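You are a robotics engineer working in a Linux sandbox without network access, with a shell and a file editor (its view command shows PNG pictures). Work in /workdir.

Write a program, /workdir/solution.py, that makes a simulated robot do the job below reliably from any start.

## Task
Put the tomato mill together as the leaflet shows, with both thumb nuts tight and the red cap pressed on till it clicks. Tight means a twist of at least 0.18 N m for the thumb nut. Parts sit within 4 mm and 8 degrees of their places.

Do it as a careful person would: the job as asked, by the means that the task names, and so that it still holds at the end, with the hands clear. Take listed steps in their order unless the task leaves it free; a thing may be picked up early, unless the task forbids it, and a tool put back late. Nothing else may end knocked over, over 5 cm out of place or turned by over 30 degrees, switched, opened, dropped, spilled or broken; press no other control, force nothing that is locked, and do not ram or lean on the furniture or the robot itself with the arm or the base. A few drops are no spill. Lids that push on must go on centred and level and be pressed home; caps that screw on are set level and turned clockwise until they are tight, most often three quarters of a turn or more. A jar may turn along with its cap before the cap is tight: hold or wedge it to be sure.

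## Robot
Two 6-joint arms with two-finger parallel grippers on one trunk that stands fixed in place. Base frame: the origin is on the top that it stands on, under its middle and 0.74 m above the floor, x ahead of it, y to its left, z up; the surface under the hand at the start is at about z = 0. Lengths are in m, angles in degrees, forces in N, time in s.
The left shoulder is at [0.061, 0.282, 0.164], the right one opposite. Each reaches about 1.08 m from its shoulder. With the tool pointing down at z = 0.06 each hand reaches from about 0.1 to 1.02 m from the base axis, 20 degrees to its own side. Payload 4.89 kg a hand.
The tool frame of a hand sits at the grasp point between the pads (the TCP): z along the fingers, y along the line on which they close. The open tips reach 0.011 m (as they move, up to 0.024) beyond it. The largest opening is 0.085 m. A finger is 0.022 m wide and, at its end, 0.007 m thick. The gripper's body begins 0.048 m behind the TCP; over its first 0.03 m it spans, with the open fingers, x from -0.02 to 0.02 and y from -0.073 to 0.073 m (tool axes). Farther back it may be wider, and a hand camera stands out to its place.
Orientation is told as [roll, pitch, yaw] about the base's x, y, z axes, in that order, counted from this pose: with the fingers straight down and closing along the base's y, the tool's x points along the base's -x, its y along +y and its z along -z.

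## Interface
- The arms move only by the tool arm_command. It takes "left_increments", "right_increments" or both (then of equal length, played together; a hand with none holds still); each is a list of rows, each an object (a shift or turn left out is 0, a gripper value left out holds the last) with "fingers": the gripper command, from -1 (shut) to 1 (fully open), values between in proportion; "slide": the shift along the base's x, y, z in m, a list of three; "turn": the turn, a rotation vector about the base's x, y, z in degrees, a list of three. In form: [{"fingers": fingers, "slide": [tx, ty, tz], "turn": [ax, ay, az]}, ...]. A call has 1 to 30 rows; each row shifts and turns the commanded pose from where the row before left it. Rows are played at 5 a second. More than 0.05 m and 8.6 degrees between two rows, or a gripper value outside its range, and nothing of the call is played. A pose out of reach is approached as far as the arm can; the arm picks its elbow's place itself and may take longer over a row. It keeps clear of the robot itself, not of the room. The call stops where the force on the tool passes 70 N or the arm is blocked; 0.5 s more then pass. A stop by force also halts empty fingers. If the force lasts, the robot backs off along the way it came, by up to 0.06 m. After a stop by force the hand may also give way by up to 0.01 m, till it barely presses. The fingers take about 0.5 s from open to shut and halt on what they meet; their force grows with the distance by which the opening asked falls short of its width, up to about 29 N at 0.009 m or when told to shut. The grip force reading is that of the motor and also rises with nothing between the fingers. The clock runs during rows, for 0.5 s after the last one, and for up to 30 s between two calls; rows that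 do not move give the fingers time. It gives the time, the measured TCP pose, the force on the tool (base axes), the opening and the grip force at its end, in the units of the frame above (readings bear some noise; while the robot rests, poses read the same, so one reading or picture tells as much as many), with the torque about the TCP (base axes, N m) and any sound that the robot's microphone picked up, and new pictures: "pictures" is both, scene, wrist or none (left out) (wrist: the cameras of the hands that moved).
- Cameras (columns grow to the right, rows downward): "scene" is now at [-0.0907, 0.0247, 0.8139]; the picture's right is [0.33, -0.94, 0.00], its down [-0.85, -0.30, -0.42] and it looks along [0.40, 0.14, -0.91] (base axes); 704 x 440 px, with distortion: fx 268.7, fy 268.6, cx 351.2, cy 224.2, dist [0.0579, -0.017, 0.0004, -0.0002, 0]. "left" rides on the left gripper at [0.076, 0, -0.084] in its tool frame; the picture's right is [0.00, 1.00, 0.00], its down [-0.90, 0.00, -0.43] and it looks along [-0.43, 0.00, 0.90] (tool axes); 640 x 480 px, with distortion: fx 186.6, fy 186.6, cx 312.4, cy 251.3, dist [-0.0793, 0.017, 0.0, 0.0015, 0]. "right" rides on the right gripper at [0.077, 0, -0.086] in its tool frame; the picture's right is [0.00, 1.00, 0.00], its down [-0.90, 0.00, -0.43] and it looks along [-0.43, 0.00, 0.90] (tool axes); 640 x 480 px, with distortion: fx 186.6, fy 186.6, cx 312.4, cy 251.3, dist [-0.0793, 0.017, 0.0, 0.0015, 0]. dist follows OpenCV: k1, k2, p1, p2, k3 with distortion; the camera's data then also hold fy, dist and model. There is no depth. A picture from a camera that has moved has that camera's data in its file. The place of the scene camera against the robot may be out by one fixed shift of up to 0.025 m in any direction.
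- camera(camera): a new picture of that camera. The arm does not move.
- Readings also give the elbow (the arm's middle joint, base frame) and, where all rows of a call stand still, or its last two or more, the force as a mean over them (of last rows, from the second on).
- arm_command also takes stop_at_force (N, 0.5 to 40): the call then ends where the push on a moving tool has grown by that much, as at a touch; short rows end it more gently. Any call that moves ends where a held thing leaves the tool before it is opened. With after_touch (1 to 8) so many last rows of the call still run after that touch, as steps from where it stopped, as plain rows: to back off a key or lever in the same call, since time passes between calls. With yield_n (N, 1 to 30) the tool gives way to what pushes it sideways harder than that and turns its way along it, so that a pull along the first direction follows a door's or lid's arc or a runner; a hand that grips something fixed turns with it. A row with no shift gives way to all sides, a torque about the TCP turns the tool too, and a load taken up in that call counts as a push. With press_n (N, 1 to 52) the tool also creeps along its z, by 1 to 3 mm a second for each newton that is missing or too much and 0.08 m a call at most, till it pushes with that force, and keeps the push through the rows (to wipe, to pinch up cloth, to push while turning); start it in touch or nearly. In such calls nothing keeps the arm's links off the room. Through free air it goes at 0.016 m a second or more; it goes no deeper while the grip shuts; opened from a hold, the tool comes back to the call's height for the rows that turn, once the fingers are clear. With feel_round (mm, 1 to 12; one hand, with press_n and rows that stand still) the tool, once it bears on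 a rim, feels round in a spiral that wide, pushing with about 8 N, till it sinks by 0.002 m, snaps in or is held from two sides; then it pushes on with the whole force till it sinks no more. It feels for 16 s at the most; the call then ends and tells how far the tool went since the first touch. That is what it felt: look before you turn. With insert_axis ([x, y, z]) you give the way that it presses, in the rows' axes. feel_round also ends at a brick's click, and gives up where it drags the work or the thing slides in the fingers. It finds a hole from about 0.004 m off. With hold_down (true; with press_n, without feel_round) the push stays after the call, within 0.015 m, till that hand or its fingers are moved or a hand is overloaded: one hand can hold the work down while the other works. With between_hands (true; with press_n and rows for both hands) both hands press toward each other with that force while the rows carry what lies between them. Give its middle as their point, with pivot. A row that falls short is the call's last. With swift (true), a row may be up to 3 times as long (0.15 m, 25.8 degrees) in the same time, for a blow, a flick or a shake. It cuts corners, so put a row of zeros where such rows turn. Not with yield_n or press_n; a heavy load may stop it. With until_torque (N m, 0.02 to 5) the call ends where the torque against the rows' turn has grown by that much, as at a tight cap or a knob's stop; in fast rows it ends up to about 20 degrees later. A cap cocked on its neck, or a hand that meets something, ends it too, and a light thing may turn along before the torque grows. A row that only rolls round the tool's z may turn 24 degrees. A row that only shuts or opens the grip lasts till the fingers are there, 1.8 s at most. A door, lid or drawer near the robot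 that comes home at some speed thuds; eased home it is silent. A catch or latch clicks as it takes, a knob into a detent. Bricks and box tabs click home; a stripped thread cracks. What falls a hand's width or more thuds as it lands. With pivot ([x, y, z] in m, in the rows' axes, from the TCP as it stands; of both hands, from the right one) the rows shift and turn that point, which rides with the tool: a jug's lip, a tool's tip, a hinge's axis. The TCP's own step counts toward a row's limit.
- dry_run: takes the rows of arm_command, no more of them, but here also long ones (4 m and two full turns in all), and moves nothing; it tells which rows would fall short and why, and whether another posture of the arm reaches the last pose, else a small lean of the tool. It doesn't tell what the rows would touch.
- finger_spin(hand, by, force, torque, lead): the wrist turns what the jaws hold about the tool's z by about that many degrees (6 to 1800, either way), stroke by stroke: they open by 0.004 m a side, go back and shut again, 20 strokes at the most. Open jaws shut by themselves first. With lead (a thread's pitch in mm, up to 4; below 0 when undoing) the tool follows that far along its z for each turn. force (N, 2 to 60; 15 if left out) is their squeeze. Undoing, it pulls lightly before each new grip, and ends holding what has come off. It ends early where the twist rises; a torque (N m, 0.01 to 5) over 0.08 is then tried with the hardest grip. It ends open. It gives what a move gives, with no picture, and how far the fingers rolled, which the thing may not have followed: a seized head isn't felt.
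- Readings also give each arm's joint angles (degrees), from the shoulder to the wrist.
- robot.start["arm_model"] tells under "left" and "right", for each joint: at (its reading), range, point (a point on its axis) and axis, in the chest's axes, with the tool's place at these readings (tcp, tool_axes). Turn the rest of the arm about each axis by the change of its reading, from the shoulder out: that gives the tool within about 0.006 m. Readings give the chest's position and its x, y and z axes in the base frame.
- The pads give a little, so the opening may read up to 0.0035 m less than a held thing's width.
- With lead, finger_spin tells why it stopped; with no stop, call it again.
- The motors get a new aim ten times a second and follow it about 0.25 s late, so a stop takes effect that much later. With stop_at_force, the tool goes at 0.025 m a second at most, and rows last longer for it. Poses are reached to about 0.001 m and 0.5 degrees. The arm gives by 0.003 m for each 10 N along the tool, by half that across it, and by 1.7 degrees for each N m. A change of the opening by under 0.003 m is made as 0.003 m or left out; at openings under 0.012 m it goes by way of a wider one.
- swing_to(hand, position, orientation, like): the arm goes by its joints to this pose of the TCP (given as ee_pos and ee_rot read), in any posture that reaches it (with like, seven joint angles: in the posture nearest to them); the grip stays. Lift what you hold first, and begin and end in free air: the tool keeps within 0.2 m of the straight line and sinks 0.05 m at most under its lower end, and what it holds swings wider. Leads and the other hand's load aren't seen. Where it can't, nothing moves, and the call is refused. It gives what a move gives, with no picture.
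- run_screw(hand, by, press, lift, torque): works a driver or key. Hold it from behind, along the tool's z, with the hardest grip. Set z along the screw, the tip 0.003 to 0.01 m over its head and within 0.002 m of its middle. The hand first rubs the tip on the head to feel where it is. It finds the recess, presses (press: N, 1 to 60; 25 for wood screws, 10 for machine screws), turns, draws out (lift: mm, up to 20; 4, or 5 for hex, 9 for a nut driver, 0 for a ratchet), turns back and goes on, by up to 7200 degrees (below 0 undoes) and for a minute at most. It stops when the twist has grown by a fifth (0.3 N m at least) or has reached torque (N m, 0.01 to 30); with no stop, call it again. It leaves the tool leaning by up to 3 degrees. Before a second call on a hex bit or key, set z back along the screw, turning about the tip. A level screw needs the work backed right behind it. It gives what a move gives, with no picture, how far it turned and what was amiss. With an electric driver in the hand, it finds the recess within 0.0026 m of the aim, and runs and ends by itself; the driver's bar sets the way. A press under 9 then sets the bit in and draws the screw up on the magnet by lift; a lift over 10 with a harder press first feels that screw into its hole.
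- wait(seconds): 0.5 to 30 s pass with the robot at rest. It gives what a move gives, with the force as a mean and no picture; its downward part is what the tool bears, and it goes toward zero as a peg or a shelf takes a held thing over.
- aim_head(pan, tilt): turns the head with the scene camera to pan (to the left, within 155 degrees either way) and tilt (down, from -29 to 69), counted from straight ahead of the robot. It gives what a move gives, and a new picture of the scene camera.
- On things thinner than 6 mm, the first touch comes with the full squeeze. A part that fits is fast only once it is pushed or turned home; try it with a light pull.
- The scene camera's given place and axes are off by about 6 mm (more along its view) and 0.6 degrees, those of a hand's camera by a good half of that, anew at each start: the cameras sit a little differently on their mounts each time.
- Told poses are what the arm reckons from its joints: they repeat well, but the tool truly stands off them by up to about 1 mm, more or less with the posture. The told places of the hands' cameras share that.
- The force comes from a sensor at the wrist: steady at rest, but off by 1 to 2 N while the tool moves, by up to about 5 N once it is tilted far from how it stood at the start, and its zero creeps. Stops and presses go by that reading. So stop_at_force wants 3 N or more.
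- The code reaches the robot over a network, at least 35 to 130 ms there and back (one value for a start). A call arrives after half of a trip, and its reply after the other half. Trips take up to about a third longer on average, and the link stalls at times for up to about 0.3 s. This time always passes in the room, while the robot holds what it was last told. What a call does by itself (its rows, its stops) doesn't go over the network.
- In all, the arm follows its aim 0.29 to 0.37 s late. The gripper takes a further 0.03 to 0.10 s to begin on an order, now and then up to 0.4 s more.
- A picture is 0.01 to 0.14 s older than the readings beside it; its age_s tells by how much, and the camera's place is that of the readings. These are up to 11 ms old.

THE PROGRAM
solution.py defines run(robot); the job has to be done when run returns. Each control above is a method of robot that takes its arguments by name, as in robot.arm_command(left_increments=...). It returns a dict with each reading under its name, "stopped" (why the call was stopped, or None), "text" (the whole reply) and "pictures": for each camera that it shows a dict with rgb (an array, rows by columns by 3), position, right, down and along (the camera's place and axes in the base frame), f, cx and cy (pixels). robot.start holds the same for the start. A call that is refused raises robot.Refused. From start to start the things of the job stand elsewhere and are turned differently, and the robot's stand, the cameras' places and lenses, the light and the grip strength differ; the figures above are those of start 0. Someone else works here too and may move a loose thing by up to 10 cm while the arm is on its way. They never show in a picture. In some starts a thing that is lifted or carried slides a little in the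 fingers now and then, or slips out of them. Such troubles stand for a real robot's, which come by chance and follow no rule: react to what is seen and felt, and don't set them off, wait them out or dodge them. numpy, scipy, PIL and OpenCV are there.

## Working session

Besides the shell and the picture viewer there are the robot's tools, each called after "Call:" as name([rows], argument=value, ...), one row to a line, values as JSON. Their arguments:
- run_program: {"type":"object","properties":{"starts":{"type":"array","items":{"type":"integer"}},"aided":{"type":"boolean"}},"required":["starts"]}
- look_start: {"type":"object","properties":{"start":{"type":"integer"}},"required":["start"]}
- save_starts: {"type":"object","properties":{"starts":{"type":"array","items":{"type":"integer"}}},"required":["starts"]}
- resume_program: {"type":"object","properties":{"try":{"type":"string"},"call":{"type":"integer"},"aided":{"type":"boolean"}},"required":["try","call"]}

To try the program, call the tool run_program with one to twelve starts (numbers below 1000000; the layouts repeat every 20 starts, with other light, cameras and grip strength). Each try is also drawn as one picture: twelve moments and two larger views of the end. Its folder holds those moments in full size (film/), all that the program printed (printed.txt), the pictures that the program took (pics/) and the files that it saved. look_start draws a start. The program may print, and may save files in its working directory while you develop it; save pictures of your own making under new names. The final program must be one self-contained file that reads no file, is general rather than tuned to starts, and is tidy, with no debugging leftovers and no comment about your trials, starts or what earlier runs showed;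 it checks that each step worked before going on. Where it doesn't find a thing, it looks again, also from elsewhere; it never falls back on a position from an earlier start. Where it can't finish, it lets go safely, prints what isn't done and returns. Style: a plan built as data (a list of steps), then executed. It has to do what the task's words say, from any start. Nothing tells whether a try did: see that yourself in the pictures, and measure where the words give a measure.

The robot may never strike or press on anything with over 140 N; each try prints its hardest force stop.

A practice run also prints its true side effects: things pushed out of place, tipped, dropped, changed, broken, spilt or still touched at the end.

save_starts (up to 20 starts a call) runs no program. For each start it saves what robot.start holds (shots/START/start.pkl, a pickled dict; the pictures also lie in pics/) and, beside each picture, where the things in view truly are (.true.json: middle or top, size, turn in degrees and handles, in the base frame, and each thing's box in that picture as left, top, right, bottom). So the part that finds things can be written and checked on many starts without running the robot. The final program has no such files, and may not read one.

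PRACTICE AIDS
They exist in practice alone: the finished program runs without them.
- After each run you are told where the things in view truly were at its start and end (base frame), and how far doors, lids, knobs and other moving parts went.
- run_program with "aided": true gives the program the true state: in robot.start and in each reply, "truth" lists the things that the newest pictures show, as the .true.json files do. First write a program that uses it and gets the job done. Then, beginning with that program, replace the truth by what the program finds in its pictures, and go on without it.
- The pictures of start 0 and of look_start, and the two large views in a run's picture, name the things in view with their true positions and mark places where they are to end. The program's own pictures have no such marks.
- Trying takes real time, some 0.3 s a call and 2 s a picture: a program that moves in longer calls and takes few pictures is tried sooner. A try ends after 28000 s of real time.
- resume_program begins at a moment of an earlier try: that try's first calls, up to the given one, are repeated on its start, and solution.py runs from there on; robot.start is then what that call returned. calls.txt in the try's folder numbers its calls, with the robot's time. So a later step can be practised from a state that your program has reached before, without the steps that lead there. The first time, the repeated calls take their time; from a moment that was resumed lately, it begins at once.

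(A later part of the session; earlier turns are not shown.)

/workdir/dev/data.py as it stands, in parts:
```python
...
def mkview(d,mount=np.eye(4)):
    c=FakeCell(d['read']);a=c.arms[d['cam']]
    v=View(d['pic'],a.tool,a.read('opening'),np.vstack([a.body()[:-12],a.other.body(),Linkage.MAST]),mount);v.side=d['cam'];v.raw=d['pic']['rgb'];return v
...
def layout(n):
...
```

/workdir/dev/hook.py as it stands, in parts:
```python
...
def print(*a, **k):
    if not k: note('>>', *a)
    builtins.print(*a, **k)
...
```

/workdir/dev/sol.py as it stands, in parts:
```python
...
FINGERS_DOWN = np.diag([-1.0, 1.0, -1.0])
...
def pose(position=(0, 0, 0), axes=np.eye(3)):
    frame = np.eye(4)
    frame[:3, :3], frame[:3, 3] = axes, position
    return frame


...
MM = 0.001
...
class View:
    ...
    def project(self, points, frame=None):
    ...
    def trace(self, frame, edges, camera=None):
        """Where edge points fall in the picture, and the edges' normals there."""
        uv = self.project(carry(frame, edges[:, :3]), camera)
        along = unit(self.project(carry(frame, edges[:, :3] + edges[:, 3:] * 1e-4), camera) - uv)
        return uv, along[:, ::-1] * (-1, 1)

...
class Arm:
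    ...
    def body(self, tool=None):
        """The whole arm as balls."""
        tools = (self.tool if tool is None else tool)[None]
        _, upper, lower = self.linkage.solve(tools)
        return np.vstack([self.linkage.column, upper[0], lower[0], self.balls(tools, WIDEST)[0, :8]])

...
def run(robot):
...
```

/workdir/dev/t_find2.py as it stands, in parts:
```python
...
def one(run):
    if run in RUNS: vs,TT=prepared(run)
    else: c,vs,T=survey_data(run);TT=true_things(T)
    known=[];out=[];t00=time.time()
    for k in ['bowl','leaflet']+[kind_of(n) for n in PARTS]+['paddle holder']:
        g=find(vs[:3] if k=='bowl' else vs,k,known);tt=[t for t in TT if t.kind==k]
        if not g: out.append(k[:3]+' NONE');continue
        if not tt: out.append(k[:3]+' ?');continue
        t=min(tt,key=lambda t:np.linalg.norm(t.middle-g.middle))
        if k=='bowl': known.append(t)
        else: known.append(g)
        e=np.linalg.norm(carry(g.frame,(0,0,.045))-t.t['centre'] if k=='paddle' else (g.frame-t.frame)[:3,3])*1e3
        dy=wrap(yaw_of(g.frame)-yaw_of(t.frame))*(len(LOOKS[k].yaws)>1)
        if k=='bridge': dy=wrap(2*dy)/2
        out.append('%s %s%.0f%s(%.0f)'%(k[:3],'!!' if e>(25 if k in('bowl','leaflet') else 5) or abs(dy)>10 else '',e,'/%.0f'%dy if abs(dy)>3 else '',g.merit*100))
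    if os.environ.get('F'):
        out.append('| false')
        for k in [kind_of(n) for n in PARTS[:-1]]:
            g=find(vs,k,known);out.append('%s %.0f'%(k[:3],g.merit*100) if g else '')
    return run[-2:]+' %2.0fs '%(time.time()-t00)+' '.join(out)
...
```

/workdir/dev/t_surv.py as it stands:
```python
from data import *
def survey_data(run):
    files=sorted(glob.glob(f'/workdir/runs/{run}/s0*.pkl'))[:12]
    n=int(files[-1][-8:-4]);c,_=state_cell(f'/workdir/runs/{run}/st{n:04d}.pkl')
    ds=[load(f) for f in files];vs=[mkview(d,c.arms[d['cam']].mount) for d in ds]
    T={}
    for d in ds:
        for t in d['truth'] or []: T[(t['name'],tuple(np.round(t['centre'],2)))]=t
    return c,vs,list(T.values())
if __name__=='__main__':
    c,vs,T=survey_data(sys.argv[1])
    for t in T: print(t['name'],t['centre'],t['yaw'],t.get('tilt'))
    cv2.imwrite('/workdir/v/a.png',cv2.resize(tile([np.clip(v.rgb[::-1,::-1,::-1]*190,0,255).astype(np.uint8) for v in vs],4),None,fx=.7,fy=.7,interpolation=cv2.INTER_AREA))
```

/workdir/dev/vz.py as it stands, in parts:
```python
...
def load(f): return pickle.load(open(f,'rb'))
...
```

```bash
cd /workdir/dev; cat t_col2.py | head -30; python3 - <<'E'
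from data import *
np.set_printoptions(precision=3,suppress=True,linewidth=200)
c=layout(8);a=c.arms['right']
for p,r in (([720.6,-245.9,302.1],[-5.8,-5.1,32.0]),([737,-298.6,249.9],[-4.2,-3.9,29.3]),([738.8,-309.4,239.5],[-4.7,-4.3,25.9]),([743.7,-329.4,231.6],[-5.4,-4.6,27.8]),([731.2,-342.3,225.2],[-4.8,-4.1,18.7])):
    T=pose(np.array(p)*MM,Rotation.from_euler('xyz',r,degrees=True).as_matrix()@FINGERS_DOWN);b=a.body(T)
    i=np.argsort(-(b[:,0]+b[:,3]))[:3];print([ (round(b[j,0]+b[j,3],3),round(b[j,2],3)) for j in i])
E
sed -i "s/\[kind_of(n) for n in PARTS\]/[p.kind for p in sorted(PARTS,key=lambda p:-SHAPES[p.kind].extent)]/; s/\[kind_of(n) for n in PARTS\[:-1\]\]/[p.kind for p in PARTS if p is not SECOND_NUT]/" t_find2.py; F=1 python3 t_find2.py 027
```

```text
from t_surv import *
np.set_printoptions(precision=2,suppress=True,linewidth=200)
runs=[os.path.basename(p) for p in sorted(glob.glob('/workdir/runs/023_*'))]
def true_things(T):
    out=[]
    for t in T:
        th=truth_thing(t)
        if th.kind=='paddle':
            R=spin(UP,t['yaw'])@stance(0,t['tilt'],130)[:3,:3];th.frame=pose(np.array(t['centre'])-R[:,2]*.045,R)
        out.append(th)
    return out
if __name__=='__main__':
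  for run in runs:
    c,vs,T=survey_data(run);TT=true_things(T);line=run[-2:]
    for kind in('paddle','sieve'):
        t=[t for t in TT if t.kind==kind][0];F=[];tint=[]
        for v in vs:
            P=carry(t.frame,t.shape.cloud[np.hypot(*t.shape.cloud[:,:2].T)>0.02]);ok=v.shows(P,[o for o in TT if o is not t])
            if ok.mean()>.7:
                col=sample(blur(v.rgb,.7),v.project(P[ok]))+.02;F.append(np.median(np.c_[np.log(col[:,0]/col[:,1]),np.log(col[:,2]/col[:,1]),np.log(col[:,1])],0));tint.append(sample(v.tints['pale'],v.project(P[ok])).mean())
        F=np.array(F);line+=' %s %s..%s tint %.2f..%.2f'%(kind[:3],F.min(0),F.max(0),min(tint),max(tint))
    print(line)
[(np.float64(0.749), np.float64(0.396)), (np.float64(0.747), np.float64(0.418)), (np.float64(0.746), np.float64(0.375))]
[(np.float64(0.769), np.float64(0.344)), (np.float64(0.767), np.float64(0.366)), (np.float64(0.765), np.float64(0.388))]
[(np.float64(0.77), np.float64(0.334)), (np.float64(0.768), np.float64(0.355)), (np.float64(0.766), np.float64(0.377))]
[(np.float64(0.774), np.float64(0.326)), (np.float64(0.771), np.float64(0.347)), (np.float64(0.769), np.float64(0.304))]
[(np.float64(0.763), np.float64(0.32)), (np.float64(0.761), np.float64(0.341)), (np.float64(0.759), np.float64(0.363))]
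66 33s bow 1(87) lea 1(82) bri 1(78) pad 1(57) sie 0(78) cra 1(57) spr 1(76) nut 1(73) nut 0(74) cap 0(69) pad 0(63) | false       
67 29s bow 1(86) lea 1(78) bri 1(78) pad 1(51) sie 1(77) cra 1(58) spr 1(67) nut 1(59) nut 2(48) cap 0(68) pad 0(59) | false       
68 34s bow 1(80) lea 7(66) bri 2(78) pad !!416/-89(34) sie NONE cra 1(50) spr 1(69) nut 1(58) nut 1(39) cap 1(72) pad 0(60) | false  pad 33     
69 27s bow 0(85) lea 2(90) bri 1(77) pad 1(49) sie 1(78) cra 0(67) spr 1(85) nut 1(61) nut 1(60) cap 1(65) pad 1(62) | false       
70 27s bow 0(86) lea 1(86) bri 1(77) pad 2(67) sie 1(76) cra 1(60) spr 3(78) nut 2(68) nut 1(60) cap 2(70) pad !!9(49) | false  pad 31     
71 30s bow 0(81) lea 0(86) bri 1(75) pad 2(44) sie 1(75) cra 1(65) spr 1(67) nut 0(63) nut 1(55) cap 1(67) pad 2(50) | false       
72 33s bow 1(85) lea 4(73) bri 1(75) pad 1(48) sie 1(78) cra 1(59) spr 1(78) nut 1(64) nut 1(46) cap 1(71) pad 0(62) | false     nut 32 cra 36 
73 35s bow 1(82) lea NONE bri 3(78) pad 2(54) sie 2(77) cra 1(61) spr 1(85) nut 1(62) nut 3(56) cap 2(67) pad 2(56) | false       
74 32s bow 1(87) lea 2(86) bri 1(77) pad 1(58) sie 1(80) cra 1(58) spr 1(75) nut 0(64) nut 1(55) cap 2(75) pad 1(60) | false sie 30 pad 37   nut 44  
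75 34s bow 0(83) lea 2(88) bri 2(76) pad 3(55) sie 0(79) cra 2(64) spr 2(85) nut 2(74) nut 1(63) cap 1(77) pad !!7(42) | false  pad 45     
76 34s bow 0(84) lea 1(86) bri 1(75) pad 1(60) sie 3(72) cra 1(62) spr 2(78) nut 0(66) nut 0(57) cap 2(63) pad 1(54) | false       
77 31s bow 0(85) lea 1(88) bri 1(68) pad 3(45) sie 0(75) cra 3(52) spr 1(75) nut 1(65) nut 1(52) cap 2(60) pad 1(60) | false     nut 39  
```

```bash
cd /workdir/dev; cat > v_crop.py <<'E'
from data import *
def crop(run,n,p,half=0.03,size=256):
    d=load('/workdir/runs/%s/s%04d.pkl'%(run,n));v=mkview(d,d['state']['arms'][d['cam']]['mount'])
    u=v.project(np.array(p,float));k=size/2/(half*186/np.linalg.norm(v.eye-p))
    M=np.array([[-k,0,size/2+k*u[0]],[0,-k,size/2+k*u[1]]])
    im=cv2.warpAffine(v.raw[...,::-1],M,(size,size),flags=cv2.INTER_CUBIC);cv2.putText(im,'%s %d'%(run[-2:],n),(2,12),0,.45,(0,0,0));return im
if __name__=='__main__':
    R='027_start71'
    a=[crop(R,131,(.341,-.133,.008)),crop(R,148,(.317,-.121,.008)),crop(R,141,(.317,-.121,.008)),crop(R,154,(.361,.076,.188)),crop(R,170,(.340,.047,.146))]
    R='027_start67';ns=[int(f[-8:-4]) for f in sorted(glob.glob('/workdir/runs/%s/s0*.pkl'%R))];ns=[n for n in ns if n>80][:3]
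    b=[crop(R,n,(.498,.014,.011),.04) for n in ns]+[crop('026_start56',n,(.26,-.157,.008)) for n in [int(l.split('|')[1].split()[1]) for l in open('/workdir/runs/026_start56/trace.txt') if l.startswith('DROP') and 'nut' in l][:2]]
    cv2.imwrite('/workdir/v/a.png',np.vstack([np.hstack(a),np.hstack(b)]))
E
python3 v_crop.py
```

```text
(no output)
```

View /workdir/v/a.png

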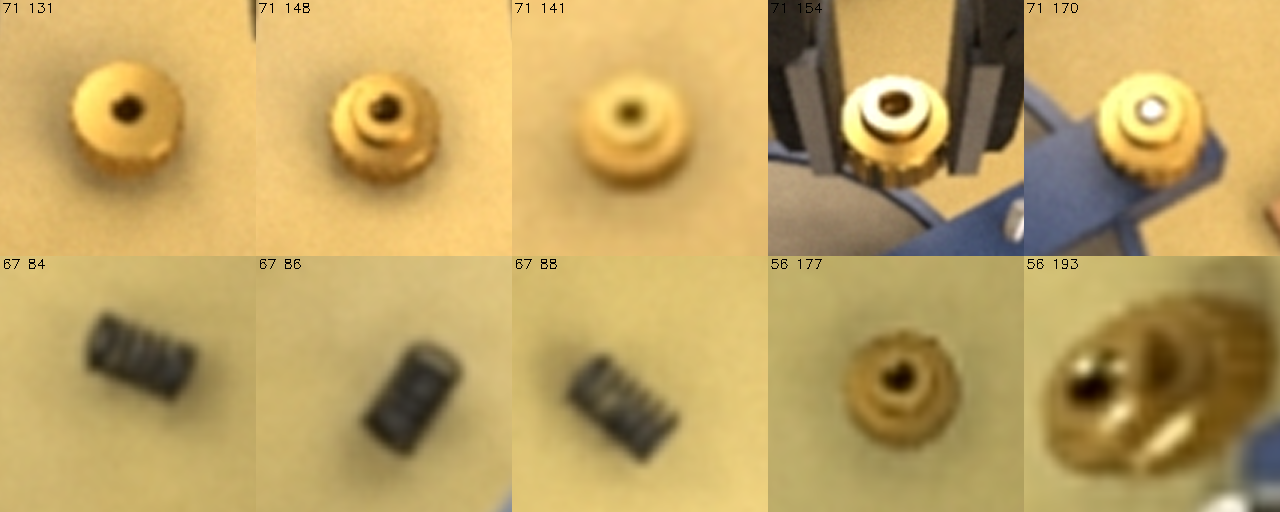

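```bash
cd /workdir; wc -l src/*.py dev/hook.py; cat src/a_head.py src/b_kin.py src/c_shapes.py
```

```text
   83 src/a_head.py
   86 src/b_kin.py
  208 src/c_shapes.py
  209 src/d_view.py
  132 src/d_zfind.py
  229 src/e_arm.py
  158 src/f_cell.py
  208 src/g_take.py
  201 src/h_seat.py
  102 src/i_plan.py
   65 dev/hook.py
 1681 total
import heapq
from contextlib import suppress
from dataclasses import dataclass, replace
from functools import cached_property
from itertools import compress, cycle
from typing import Callable

import cv2
import numpy as np
from scipy.ndimage import gaussian_filter1d
from scipy.spatial.transform import Rotation

UP = np.array([0.0, 0.0, 1.0])
FINGERS_DOWN = np.diag([-1.0, 1.0, -1.0])


class Trouble(Exception):
    """Something did not go as meant; the step may be tried again."""


class NoWay(Trouble):
    """An arm has no clear way to where it should go, and has stayed where it was."""


def unit(v):
    return v / (np.linalg.norm(v, axis=-1, keepdims=True) + 1e-12)


def wrap(degrees):
    return (degrees + 180.0) % 360.0 - 180.0


def spin(axis, degrees):
    return Rotation.from_rotvec(np.asarray(axis, float) * degrees, degrees=True).as_matrix()


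def pose(position=(0, 0, 0), axes=np.eye(3)):
    frame = np.eye(4)
    frame[:3, :3], frame[:3, 3] = axes, position
    return frame


def shifted(frame, by):
    return pose(frame[:3, 3] + by, frame[:3, :3])


def raised(frame, by):
    return shifted(frame, UP * by)


def carry(frame, points):
    """Points given in a frame, in the frame's parent."""
    return np.asarray(points) @ frame[:3, :3].T + frame[:3, 3]


def inverse(frame):
    return np.linalg.inv(frame)


def turn_between(a, b):
    """Rotation vector in degrees, base axes, from frame a to frame b."""
    return Rotation.from_matrix(b[:3, :3] @ a[:3, :3].T).as_rotvec(degrees=True)


def yaw_of(frame):
    """The frame's turn about the vertical, once its tilt is taken out."""
    return np.degrees(np.arctan2(frame[1, 0] - frame[0, 1], frame[0, 0] + frame[1, 1]))


def tilt_of(frame):
    return np.degrees(np.arccos(np.clip(frame[2, 2], -1, 1)))


def tool_axes(yaw, lean=0.0):
    """Fingers down, the camera looking toward yaw; a lean tips the wrist back, to the camera's side."""
    return spin(UP, yaw) @ spin((0, 1, 0), -lean) @ FINGERS_DOWN


def straight(a, b, step=0.04, angle=8.0):
    """Poses along the straight way from a to b, one for each row."""
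    slide, turn = b[:3, 3] - a[:3, 3], turn_between(a, b)
    rows = max(1, int(np.ceil(max(np.linalg.norm(slide) / step, np.linalg.norm(turn) / angle))))
    return [pose(a[:3, 3] + slide * t, spin(turn, t) @ a[:3, :3]) for t in np.arange(1, rows + 1) / rows]


# ---------------------------------------------------------------- the robot's own shape

UPPER_ARM, FOREARM, WRIST_LINK, TOOL_LENGTH = 0.425, 0.392, 0.100, 0.242
SHOULDER_OFFSET, FOREARM_OFFSET, TOOL_OFFSET = 0.138, 0.007, 0.134
CAMERA_AT = np.array([0.076, 0.0, -0.084])
WIDEST = 0.085


def tip_reach(opening):
    """How far the finger tips reach beyond the TCP."""
    return np.interp(opening, [0.017, 0.025, 0.034, 0.055, 0.085], [0.0242, 0.0239, 0.0231, 0.020, 0.011])


def beads(a, b, radius, count):
    """A row of balls (x, y, z, radius) from a to b; a and b may be stacks of points."""
    a, b = np.asarray(a, float), np.asarray(b, float)
    centres = a[..., None, :] + (b - a)[..., None, :] * np.linspace(0, 1, count)[:, None]
    return np.concatenate([centres, np.full(centres.shape[:-1] + (1,), radius)], -1)


def hand_balls(opening):
    """The gripper and its camera as balls in the tool frame."""
    tip, half = tip_reach(opening), opening / 2
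    balls = [beads((0, 0, -0.095), (0, 0, -0.16), 0.041, 4),
             beads((0, -0.012, -0.072), (0, 0.012, -0.072), 0.028, 2),
             beads((0.05, 0, -0.105), CAMERA_AT + (0.004, 0, -0.01), 0.027, 2)]
    for side in (-1, 1):
        for x in (-0.008, 0, 0.008):
            balls.append(beads((x, side * (half + 0.0035), tip - 0.0036), (x, side * (half + 0.0035), tip - 0.036), 0.0037, 6))
        balls.append(beads((0, side * (half + 0.006), tip - 0.014), (0, side * (half + 0.007), tip - 0.032), 0.007, 3))
        balls.append(beads((0, side * (half + 0.016), tip - 0.046), (0, side * (0.042 + half * 0.35), -0.07), 0.017, 4))
    return np.vstack(balls)


def gap(balls, others):
    """The least gap between each stack of balls and a set of other balls."""
    apart = np.linalg.norm(balls[..., :, None, :3] - others[..., None, :, :3], axis=-1)
    return (apart - balls[..., :, None, 3] - others[..., None, :, 3]).min(axis=(-1, -2))


class Linkage:
    """Where an arm's links lie for given tool poses, in the elbow-up posture that it starts in."""

    MAST = np.vstack([beads((0, 0, 0.01), (0, 0, 0.04), 0.06, 2), beads((0.055, 0, 0.085), (-0.09, 0, 0.085), 0.04, 5),
                      beads((-0.012, 0, 0.12), (-0.143, 0, 0.7), 0.03, 20)])

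    def __init__(self, side, start):
        self.sign = 1 if side == "left" else -1
        self.hub = np.add(start["chest position"], start["arm_model"][side]["point"][0])
        self.column = np.vstack([beads(self.hub * (1, 1, 0) + UP * 0.02, self.hub * (1, 1, 0) + UP * 0.05, 0.076, 2),
                                 beads(self.hub - UP * 0.07, self.hub + UP * 0.02, 0.061, 3)])

    def bearing(self, point):
        """Direction of the arm's plane, in degrees, with the wrist over a point."""
        dx, dy = point[..., 0] - self.hub[0], point[..., 1] - self.hub[1]
        aside = np.arcsin(np.minimum(TOOL_OFFSET / np.hypot(dx, dy), 1))
        return np.degrees(np.arctan2(dy, dx) + self.sign * aside)

    def solve(self, tools):
        """For a stack of tool poses: within the joints' ranges, shoulder and upper arm balls, lower arm balls."""
        along = tools[:, :3, 2]
        wrist = tools[:, :3, 3] - along * TOOL_LENGTH
        bearing = np.radians(self.bearing(wrist))
        out = np.stack([np.cos(bearing), np.sin(bearing), 0 * bearing], 1)
        inward = np.cross(out, UP) * self.sign
        link = unit(np.cross(inward, along)) * self.sign
        knuckle = wrist - link * WRIST_LINK
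        ahead, high = ((knuckle - self.hub) * out).sum(1), knuckle[:, 2] - self.hub[2]
        span = np.hypot(ahead, high)
        cosine = (UPPER_ARM ** 2 + span ** 2 - FOREARM ** 2) / (2 * UPPER_ARM * span)
        rise = np.arctan2(high, ahead) + np.arccos(np.clip(cosine, -1, 1))
        elbow = self.hub + UPPER_ARM * (out * np.cos(rise)[:, None] + UP * np.sin(rise)[:, None])
        roll = np.degrees(np.arccos(np.clip(-(tools[:, :3, 0] * link).sum(1), -1, 1)))
        ok = ((span > 0.135) & (span < UPPER_ARM + FOREARM - 0.012) & (ahead > 0.03) & (roll < 168)
              & (np.abs(np.degrees(bearing)) < 168))
        near = knuckle - inward * (TOOL_OFFSET - FOREARM_OFFSET)
        upper = np.concatenate([beads(self.hub + inward * 0.04, self.hub + inward * 0.155, 0.061, 4),
                                beads(self.hub + inward * SHOULDER_OFFSET, elbow + inward * SHOULDER_OFFSET, 0.052, 12),
                                beads(elbow + inward * 0.02, elbow + inward * 0.15, 0.058, 4)], 1)
        lower = np.concatenate([beads(elbow + inward * FOREARM_OFFSET, near, 0.04, 11),
                                beads(near - inward * 0.02, knuckle, 0.042, 5),
                                beads(knuckle - link * 0.02, wrist, 0.042, 4),
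                                beads(wrist - along * 0.025, wrist + along * 0.07, 0.042, 4)], 1)
        return ok, upper, lower


# ---------------------------------------------------------------- the things' shapes
# Sizes are written in mm and kept in m. A solid tells its signed distance and its edges (points and tangents).

MM = 0.001


def segment(a, b, spacing):
    a, b = np.asarray(a, float), np.asarray(b, float)
    count = max(2, int(np.linalg.norm(b - a) / spacing))
    points = a + (b - a) * ((np.arange(count) + 0.5) / count)[:, None]
    return np.hstack([points, np.tile(unit(b - a), (count, 1))])


def ring(centre, radius, z, spacing):
    count = max(10, int(2 * np.pi * radius / spacing))
    angle = (np.arange(count) + 0.5) * 2 * np.pi / count
    cos, sin = np.cos(angle), np.sin(angle)
    return np.stack([centre[0] + radius * cos, centre[1] + radius * sin, z + 0 * cos, -sin, cos, 0 * cos], 1)


def overhang(*excess):
    """Signed distance from how far a point lies beyond each pair of faces."""
    excess = np.stack(excess)
    return np.sqrt((np.maximum(excess, 0) ** 2).sum(0)) + np.minimum(excess.max(0), 0)


class Round:
    """A cylinder or cone, perhaps bored. shows: t, b (top, bottom), T, B (the same of the bore), s (sides)."""

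    def __init__(self, colour, z, radius, bore=0, at=(0, 0), shows="tbTs"):
        self.colour, self.shows = colour, shows
        self.z, self.at = np.multiply(z, MM), np.multiply(at, MM)
        self.radius, self.bore = np.broadcast_to(radius, 2) * MM, np.broadcast_to(bore, 2) * MM

    def distance(self, p):
        r, z = np.hypot(p[..., 0] - self.at[0], p[..., 1] - self.at[1]), p[..., 2]
        radial = r - np.interp(z, self.z, self.radius)
        if self.bore.any():
            radial = np.maximum(radial, np.interp(z, self.z, self.bore) - r)
        slope = (self.radius[1] - self.radius[0]) / (self.z[1] - self.z[0])
        return overhang(radial / np.hypot(1, slope), np.maximum(self.z[0] - z, z - self.z[1]))

    def edges(self, eye, spacing):
        rims = {"b": (self.radius[0], 0), "t": (self.radius[1], 1), "B": (self.bore[0], 0), "T": (self.bore[1], 1)}
        found = [ring(self.at, r, self.z[end], spacing) for key, (r, end) in rims.items() if key in self.shows and r]
        dx, dy = eye[:2] - self.at
        level = self.radius[0] + (self.radius[1] - self.radius[0]) * (eye[2] - self.z[0]) / (self.z[1] - self.z[0])
        if "s" in self.shows and abs(level) < np.hypot(dx, dy):
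            for angle in np.arctan2(dy, dx) + np.array([-1, 1]) * np.arccos(level / np.hypot(dx, dy)):
                out = np.array([np.cos(angle), np.sin(angle)])
                found.append(segment(*[(*(self.at + out * r), z) for r, z in zip(self.radius, self.z)], spacing))
        return found

    def points(self, spacing):
        levels = np.linspace(*self.z, int(np.ptp(self.z) / spacing) + 2)
        found = []
        for z in levels:
            inner, outer = np.interp(z, self.z, self.bore), np.interp(z, self.z, self.radius)
            count = int((outer - inner) / spacing) + 1
            found += [ring(self.at, inner + (outer - inner) * (k + 0.5) / count, z, spacing) for k in range(count)]
        return np.vstack(found)[:, :3]


class Hoop:
    """A ring of round wire about the z axis."""

    def __init__(self, colour, z, radius, wire):
        self.colour, self.z, self.radius, self.wire = colour, z * MM, radius * MM, wire * MM

    def distance(self, p):
        return np.hypot(np.hypot(p[..., 0], p[..., 1]) - self.radius, p[..., 2] - self.z) - self.wire

    def edges(self, eye, spacing):
        core = ring((0, 0), self.radius, self.z, spacing)
        aside = np.hstack([unit(np.cross(core[:, 3:], eye - core[:, :3])) * self.wire, 0 * core[:, 3:]])
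        return [core + aside, core - aside]

    def points(self, spacing):
        return ring((0, 0), self.radius, self.z, spacing)[:, :3]


class Block:
    """A box, with round holes (x, radius) or a square one marked on its faces, perhaps leant back about x."""

    def __init__(self, colour, x, y, z, holes=(), square=0, lean=0, shows=True):
        self.colour, self.holes, self.square, self.shows = colour, holes, square * MM, shows
        self.low, self.high = np.transpose([x, y, z]) * MM
        self.axes = spin((1, 0, 0), -lean)

    def distance(self, p):
        p = p @ self.axes
        return overhang(*np.moveaxis(np.maximum(self.low - p, p - self.high), -1, 0))

    def edges(self, eye, spacing):
        if not self.shows:
            return []
        corners = [np.where([i & 1, i & 2, i & 4], self.high, self.low) for i in range(8)]
        found = [segment(corners[i], corners[i | bit], spacing) for i in range(8) for bit in (1, 2, 4) if not i & bit]
        face = self.high[2] if eye[2] > self.high[2] else self.low[2]
        found += [ring((x * MM, 0), radius * MM, face, spacing / 2) for x, radius in self.holes]
        if self.square:
            a = self.square
            found += [segment((a * u, a * v, face), (-a * v, a * u, face), spacing) for u in (-1, 1) for v in (-1, 1)]
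        return [np.hstack([e[:, :3] @ self.axes.T, e[:, 3:] @ self.axes.T]) for e in found]

    def points(self, spacing):
        counts = ((self.high - self.low) / spacing).astype(int) + 1
        grid = np.stack(np.meshgrid(*[(np.arange(n) + 0.5) / n for n in counts]), -1).reshape(-1, 3)
        return (self.low + grid * (self.high - self.low)) @ self.axes.T


class Blade:
    """The paddle's blade: five sixths of a turn of a screw."""

    colour, SWEEP, INNER, OUTER = "pale", np.radians(300), 0.014, 0.049

    def height(self, angle):
        return 0.0223 - 0.0188 * angle / self.SWEEP

    def at(self, radius, angle):
        return np.stack([radius * np.cos(angle), radius * np.sin(angle), self.height(angle) + 0 * radius], -1)

    def distance(self, p):
        r, angle = np.hypot(p[..., 0], p[..., 1]), np.arctan2(p[..., 1], p[..., 0]) % (2 * np.pi)
        past = np.minimum(angle - self.SWEEP, 2 * np.pi - angle) * r
        return overhang(r - self.OUTER, np.abs(p[..., 2] - self.height(angle) + 0.0004) - 0.0008,
                        np.where(angle > self.SWEEP, past, -1))

    def edges(self, eye, spacing):
        angle = np.linspace(0.04, self.SWEEP - 0.04, int(self.SWEEP * self.OUTER / spacing))
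        rim = self.at(self.OUTER, angle)
        return [np.hstack([rim, unit(self.at(self.OUTER, angle + 0.01) - rim)])] + [
            segment(self.at(self.INNER + 0.002, end), self.at(self.OUTER, end), spacing / 1.5) for end in (0.0, self.SWEEP)]

    def points(self, spacing):
        return np.vstack([self.at(r, np.linspace(0.1, self.SWEEP - 0.1, int(self.SWEEP * r / spacing) + 2))
                          for r in np.arange(self.OUTER - 0.003, self.INNER, -spacing)])


class Shape:
    """A kind of thing: its solids, and how far apart its edges are sampled."""

    def __init__(self, solids, spacing):
        self.solids, self.spacing = solids, spacing * MM
        clouds = [solid.points(self.spacing * 2) for solid in solids]
        self.cloud = np.vstack(clouds)
        self.colours = np.concatenate([[solid.colour] * len(cloud) for solid, cloud in zip(solids, clouds)])
        self.middle = (self.cloud.min(0) + self.cloud.max(0)) / 2
        self.extent = np.linalg.norm(self.cloud - self.middle, axis=1).max() + self.spacing * 2

    def distance(self, points):
        return np.min([solid.distance(points) for solid in self.solids], axis=0)

    def edges(self, eye):
        return np.vstack([edge for solid in self.solids for edge in solid.edges(eye, self.spacing)])


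STUD_X, STUD_TOP, RIM_TOP, LEDGE = 0.102, 0.154, 0.130, 0.070

SHAPES = {
    "bowl": Shape([Hoop("blue", 128.2, 87.9, 3.4),
                   Round("pale", (77.6, 126.3), (56.5, 87.5), (53.8, 85.2), shows="B"),
                   Round("pale", (66.7, 70), 56.5, 45.7, shows="B"),
                   Round("pale", (70, 77.6), 56.5, 53.8, shows="")]
                  + [Block("blue", sorted((s * 88, s * 115.8)), (-12.75, 12.75), (122, 129.7)) for s in (-1, 1)]
                  + [Round("pale", (130, 154), 3, at=(s * 102, 0), shows="s") for s in (-1, 1)]
                  + [Round("black", z, r, at=(s * at, t * at), shows="") for s in (-1, 1) for t in (-1, 1)
                     for z, r, at in (((0, 8), 12, 72.5), ((8, 55), 8, 70), ((55, 100), 10, 64))], 4),
    "sieve": Shape([Round("pale", (0, 2.6), 52.8, shows="tb"), Round("pale", (2.6, 18.5), 11, 4.5, shows="tTs")], 3),
    "paddle": Shape([Blade(), Round("pale", (0, 14), 3.7, shows=""), Round("pale", (14, 23.2), 14.2, shows="t"),
                     Round("pale", (23.2, 68.6), 6.35, shows="ts"),
                     Block("pale", (-4.25, 4.25), (-4.25, 4.25), (68.6, 80)),
                     Round("pale", (80, 90), 2.6, shows="ts")], 3),
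    "spring": Shape([Round("black", (1.5, 31.5), 10.2, 7.2, shows="tbs")], 2),
    "bridge": Shape([Block("blue", (-115.9, 115.9), (-12.95, 12.95), (0, 8), holes=((-102, 3.6), (0, 7.05), (102, 3.6)))], 4),
    "nut": Shape([Round("brass", (5, 16), 11.9, 3.7), Round("brass", (0, 5), 7, 3.7, shows="")], 2),
    "crank": Shape([Block("pale", (-12, 12), (-12, 12), (0, 10.3), square=4.4),
                    Block("pale", (12, 76), (-6.75, 6.75), (0, 5)),
                    Round("wood", (5, 28), (9, 12.3), at=(68, 0), shows="s"),
                    Round("wood", (28, 46), (12.3, 8), at=(68, 0), shows="ts")], 2.5),
    "cap": Shape([Round("red", (0, 13.7), 10.8), Round("red", (13.7, 18), (10.8, 7.8), shows="ts")], 2),
    "paddle holder": Shape([Round("wood", (0, 6), 45, shows="tb"), Round("wood", (6, 28), 10, 4.5, shows="tTs")], 3),
    "bridge holder": Shape([Block("wood", (s * 55 - 6, s * 55 + 6), (-30, 30), (0, 12)) for s in (-1, 1)]
                           + [Block("wood", (-49, 49), (s * 26 - 4, s * 26 + 4), (0, 5)) for s in (-1, 1)], 4),
    "leaflet": Shape([Block("pale", (-210, 210), (0, 3), (0, 298), lean=27.5),
                      Block("pale", (-210, 210), (80, 190), (0, 120), shows=False)], 10),
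}


class Thing:
    """A shape at a pose."""

    def __init__(self, kind, frame):
        self.kind, self.shape, self.frame = kind, SHAPES[kind], frame
        self.merit = 0.0

    @property
    def middle(self):
        return carry(self.frame, self.shape.middle)

    def distance(self, points, within=0.06):
        """Signed distance of points in the base frame; beyond `within` only a lower bound."""
        apart = np.linalg.norm(points - self.middle, axis=-1) - self.shape.extent
        near = apart < within
        apart[near] = self.shape.distance(carry(inverse(self.frame), points[near]))
        return apart
```

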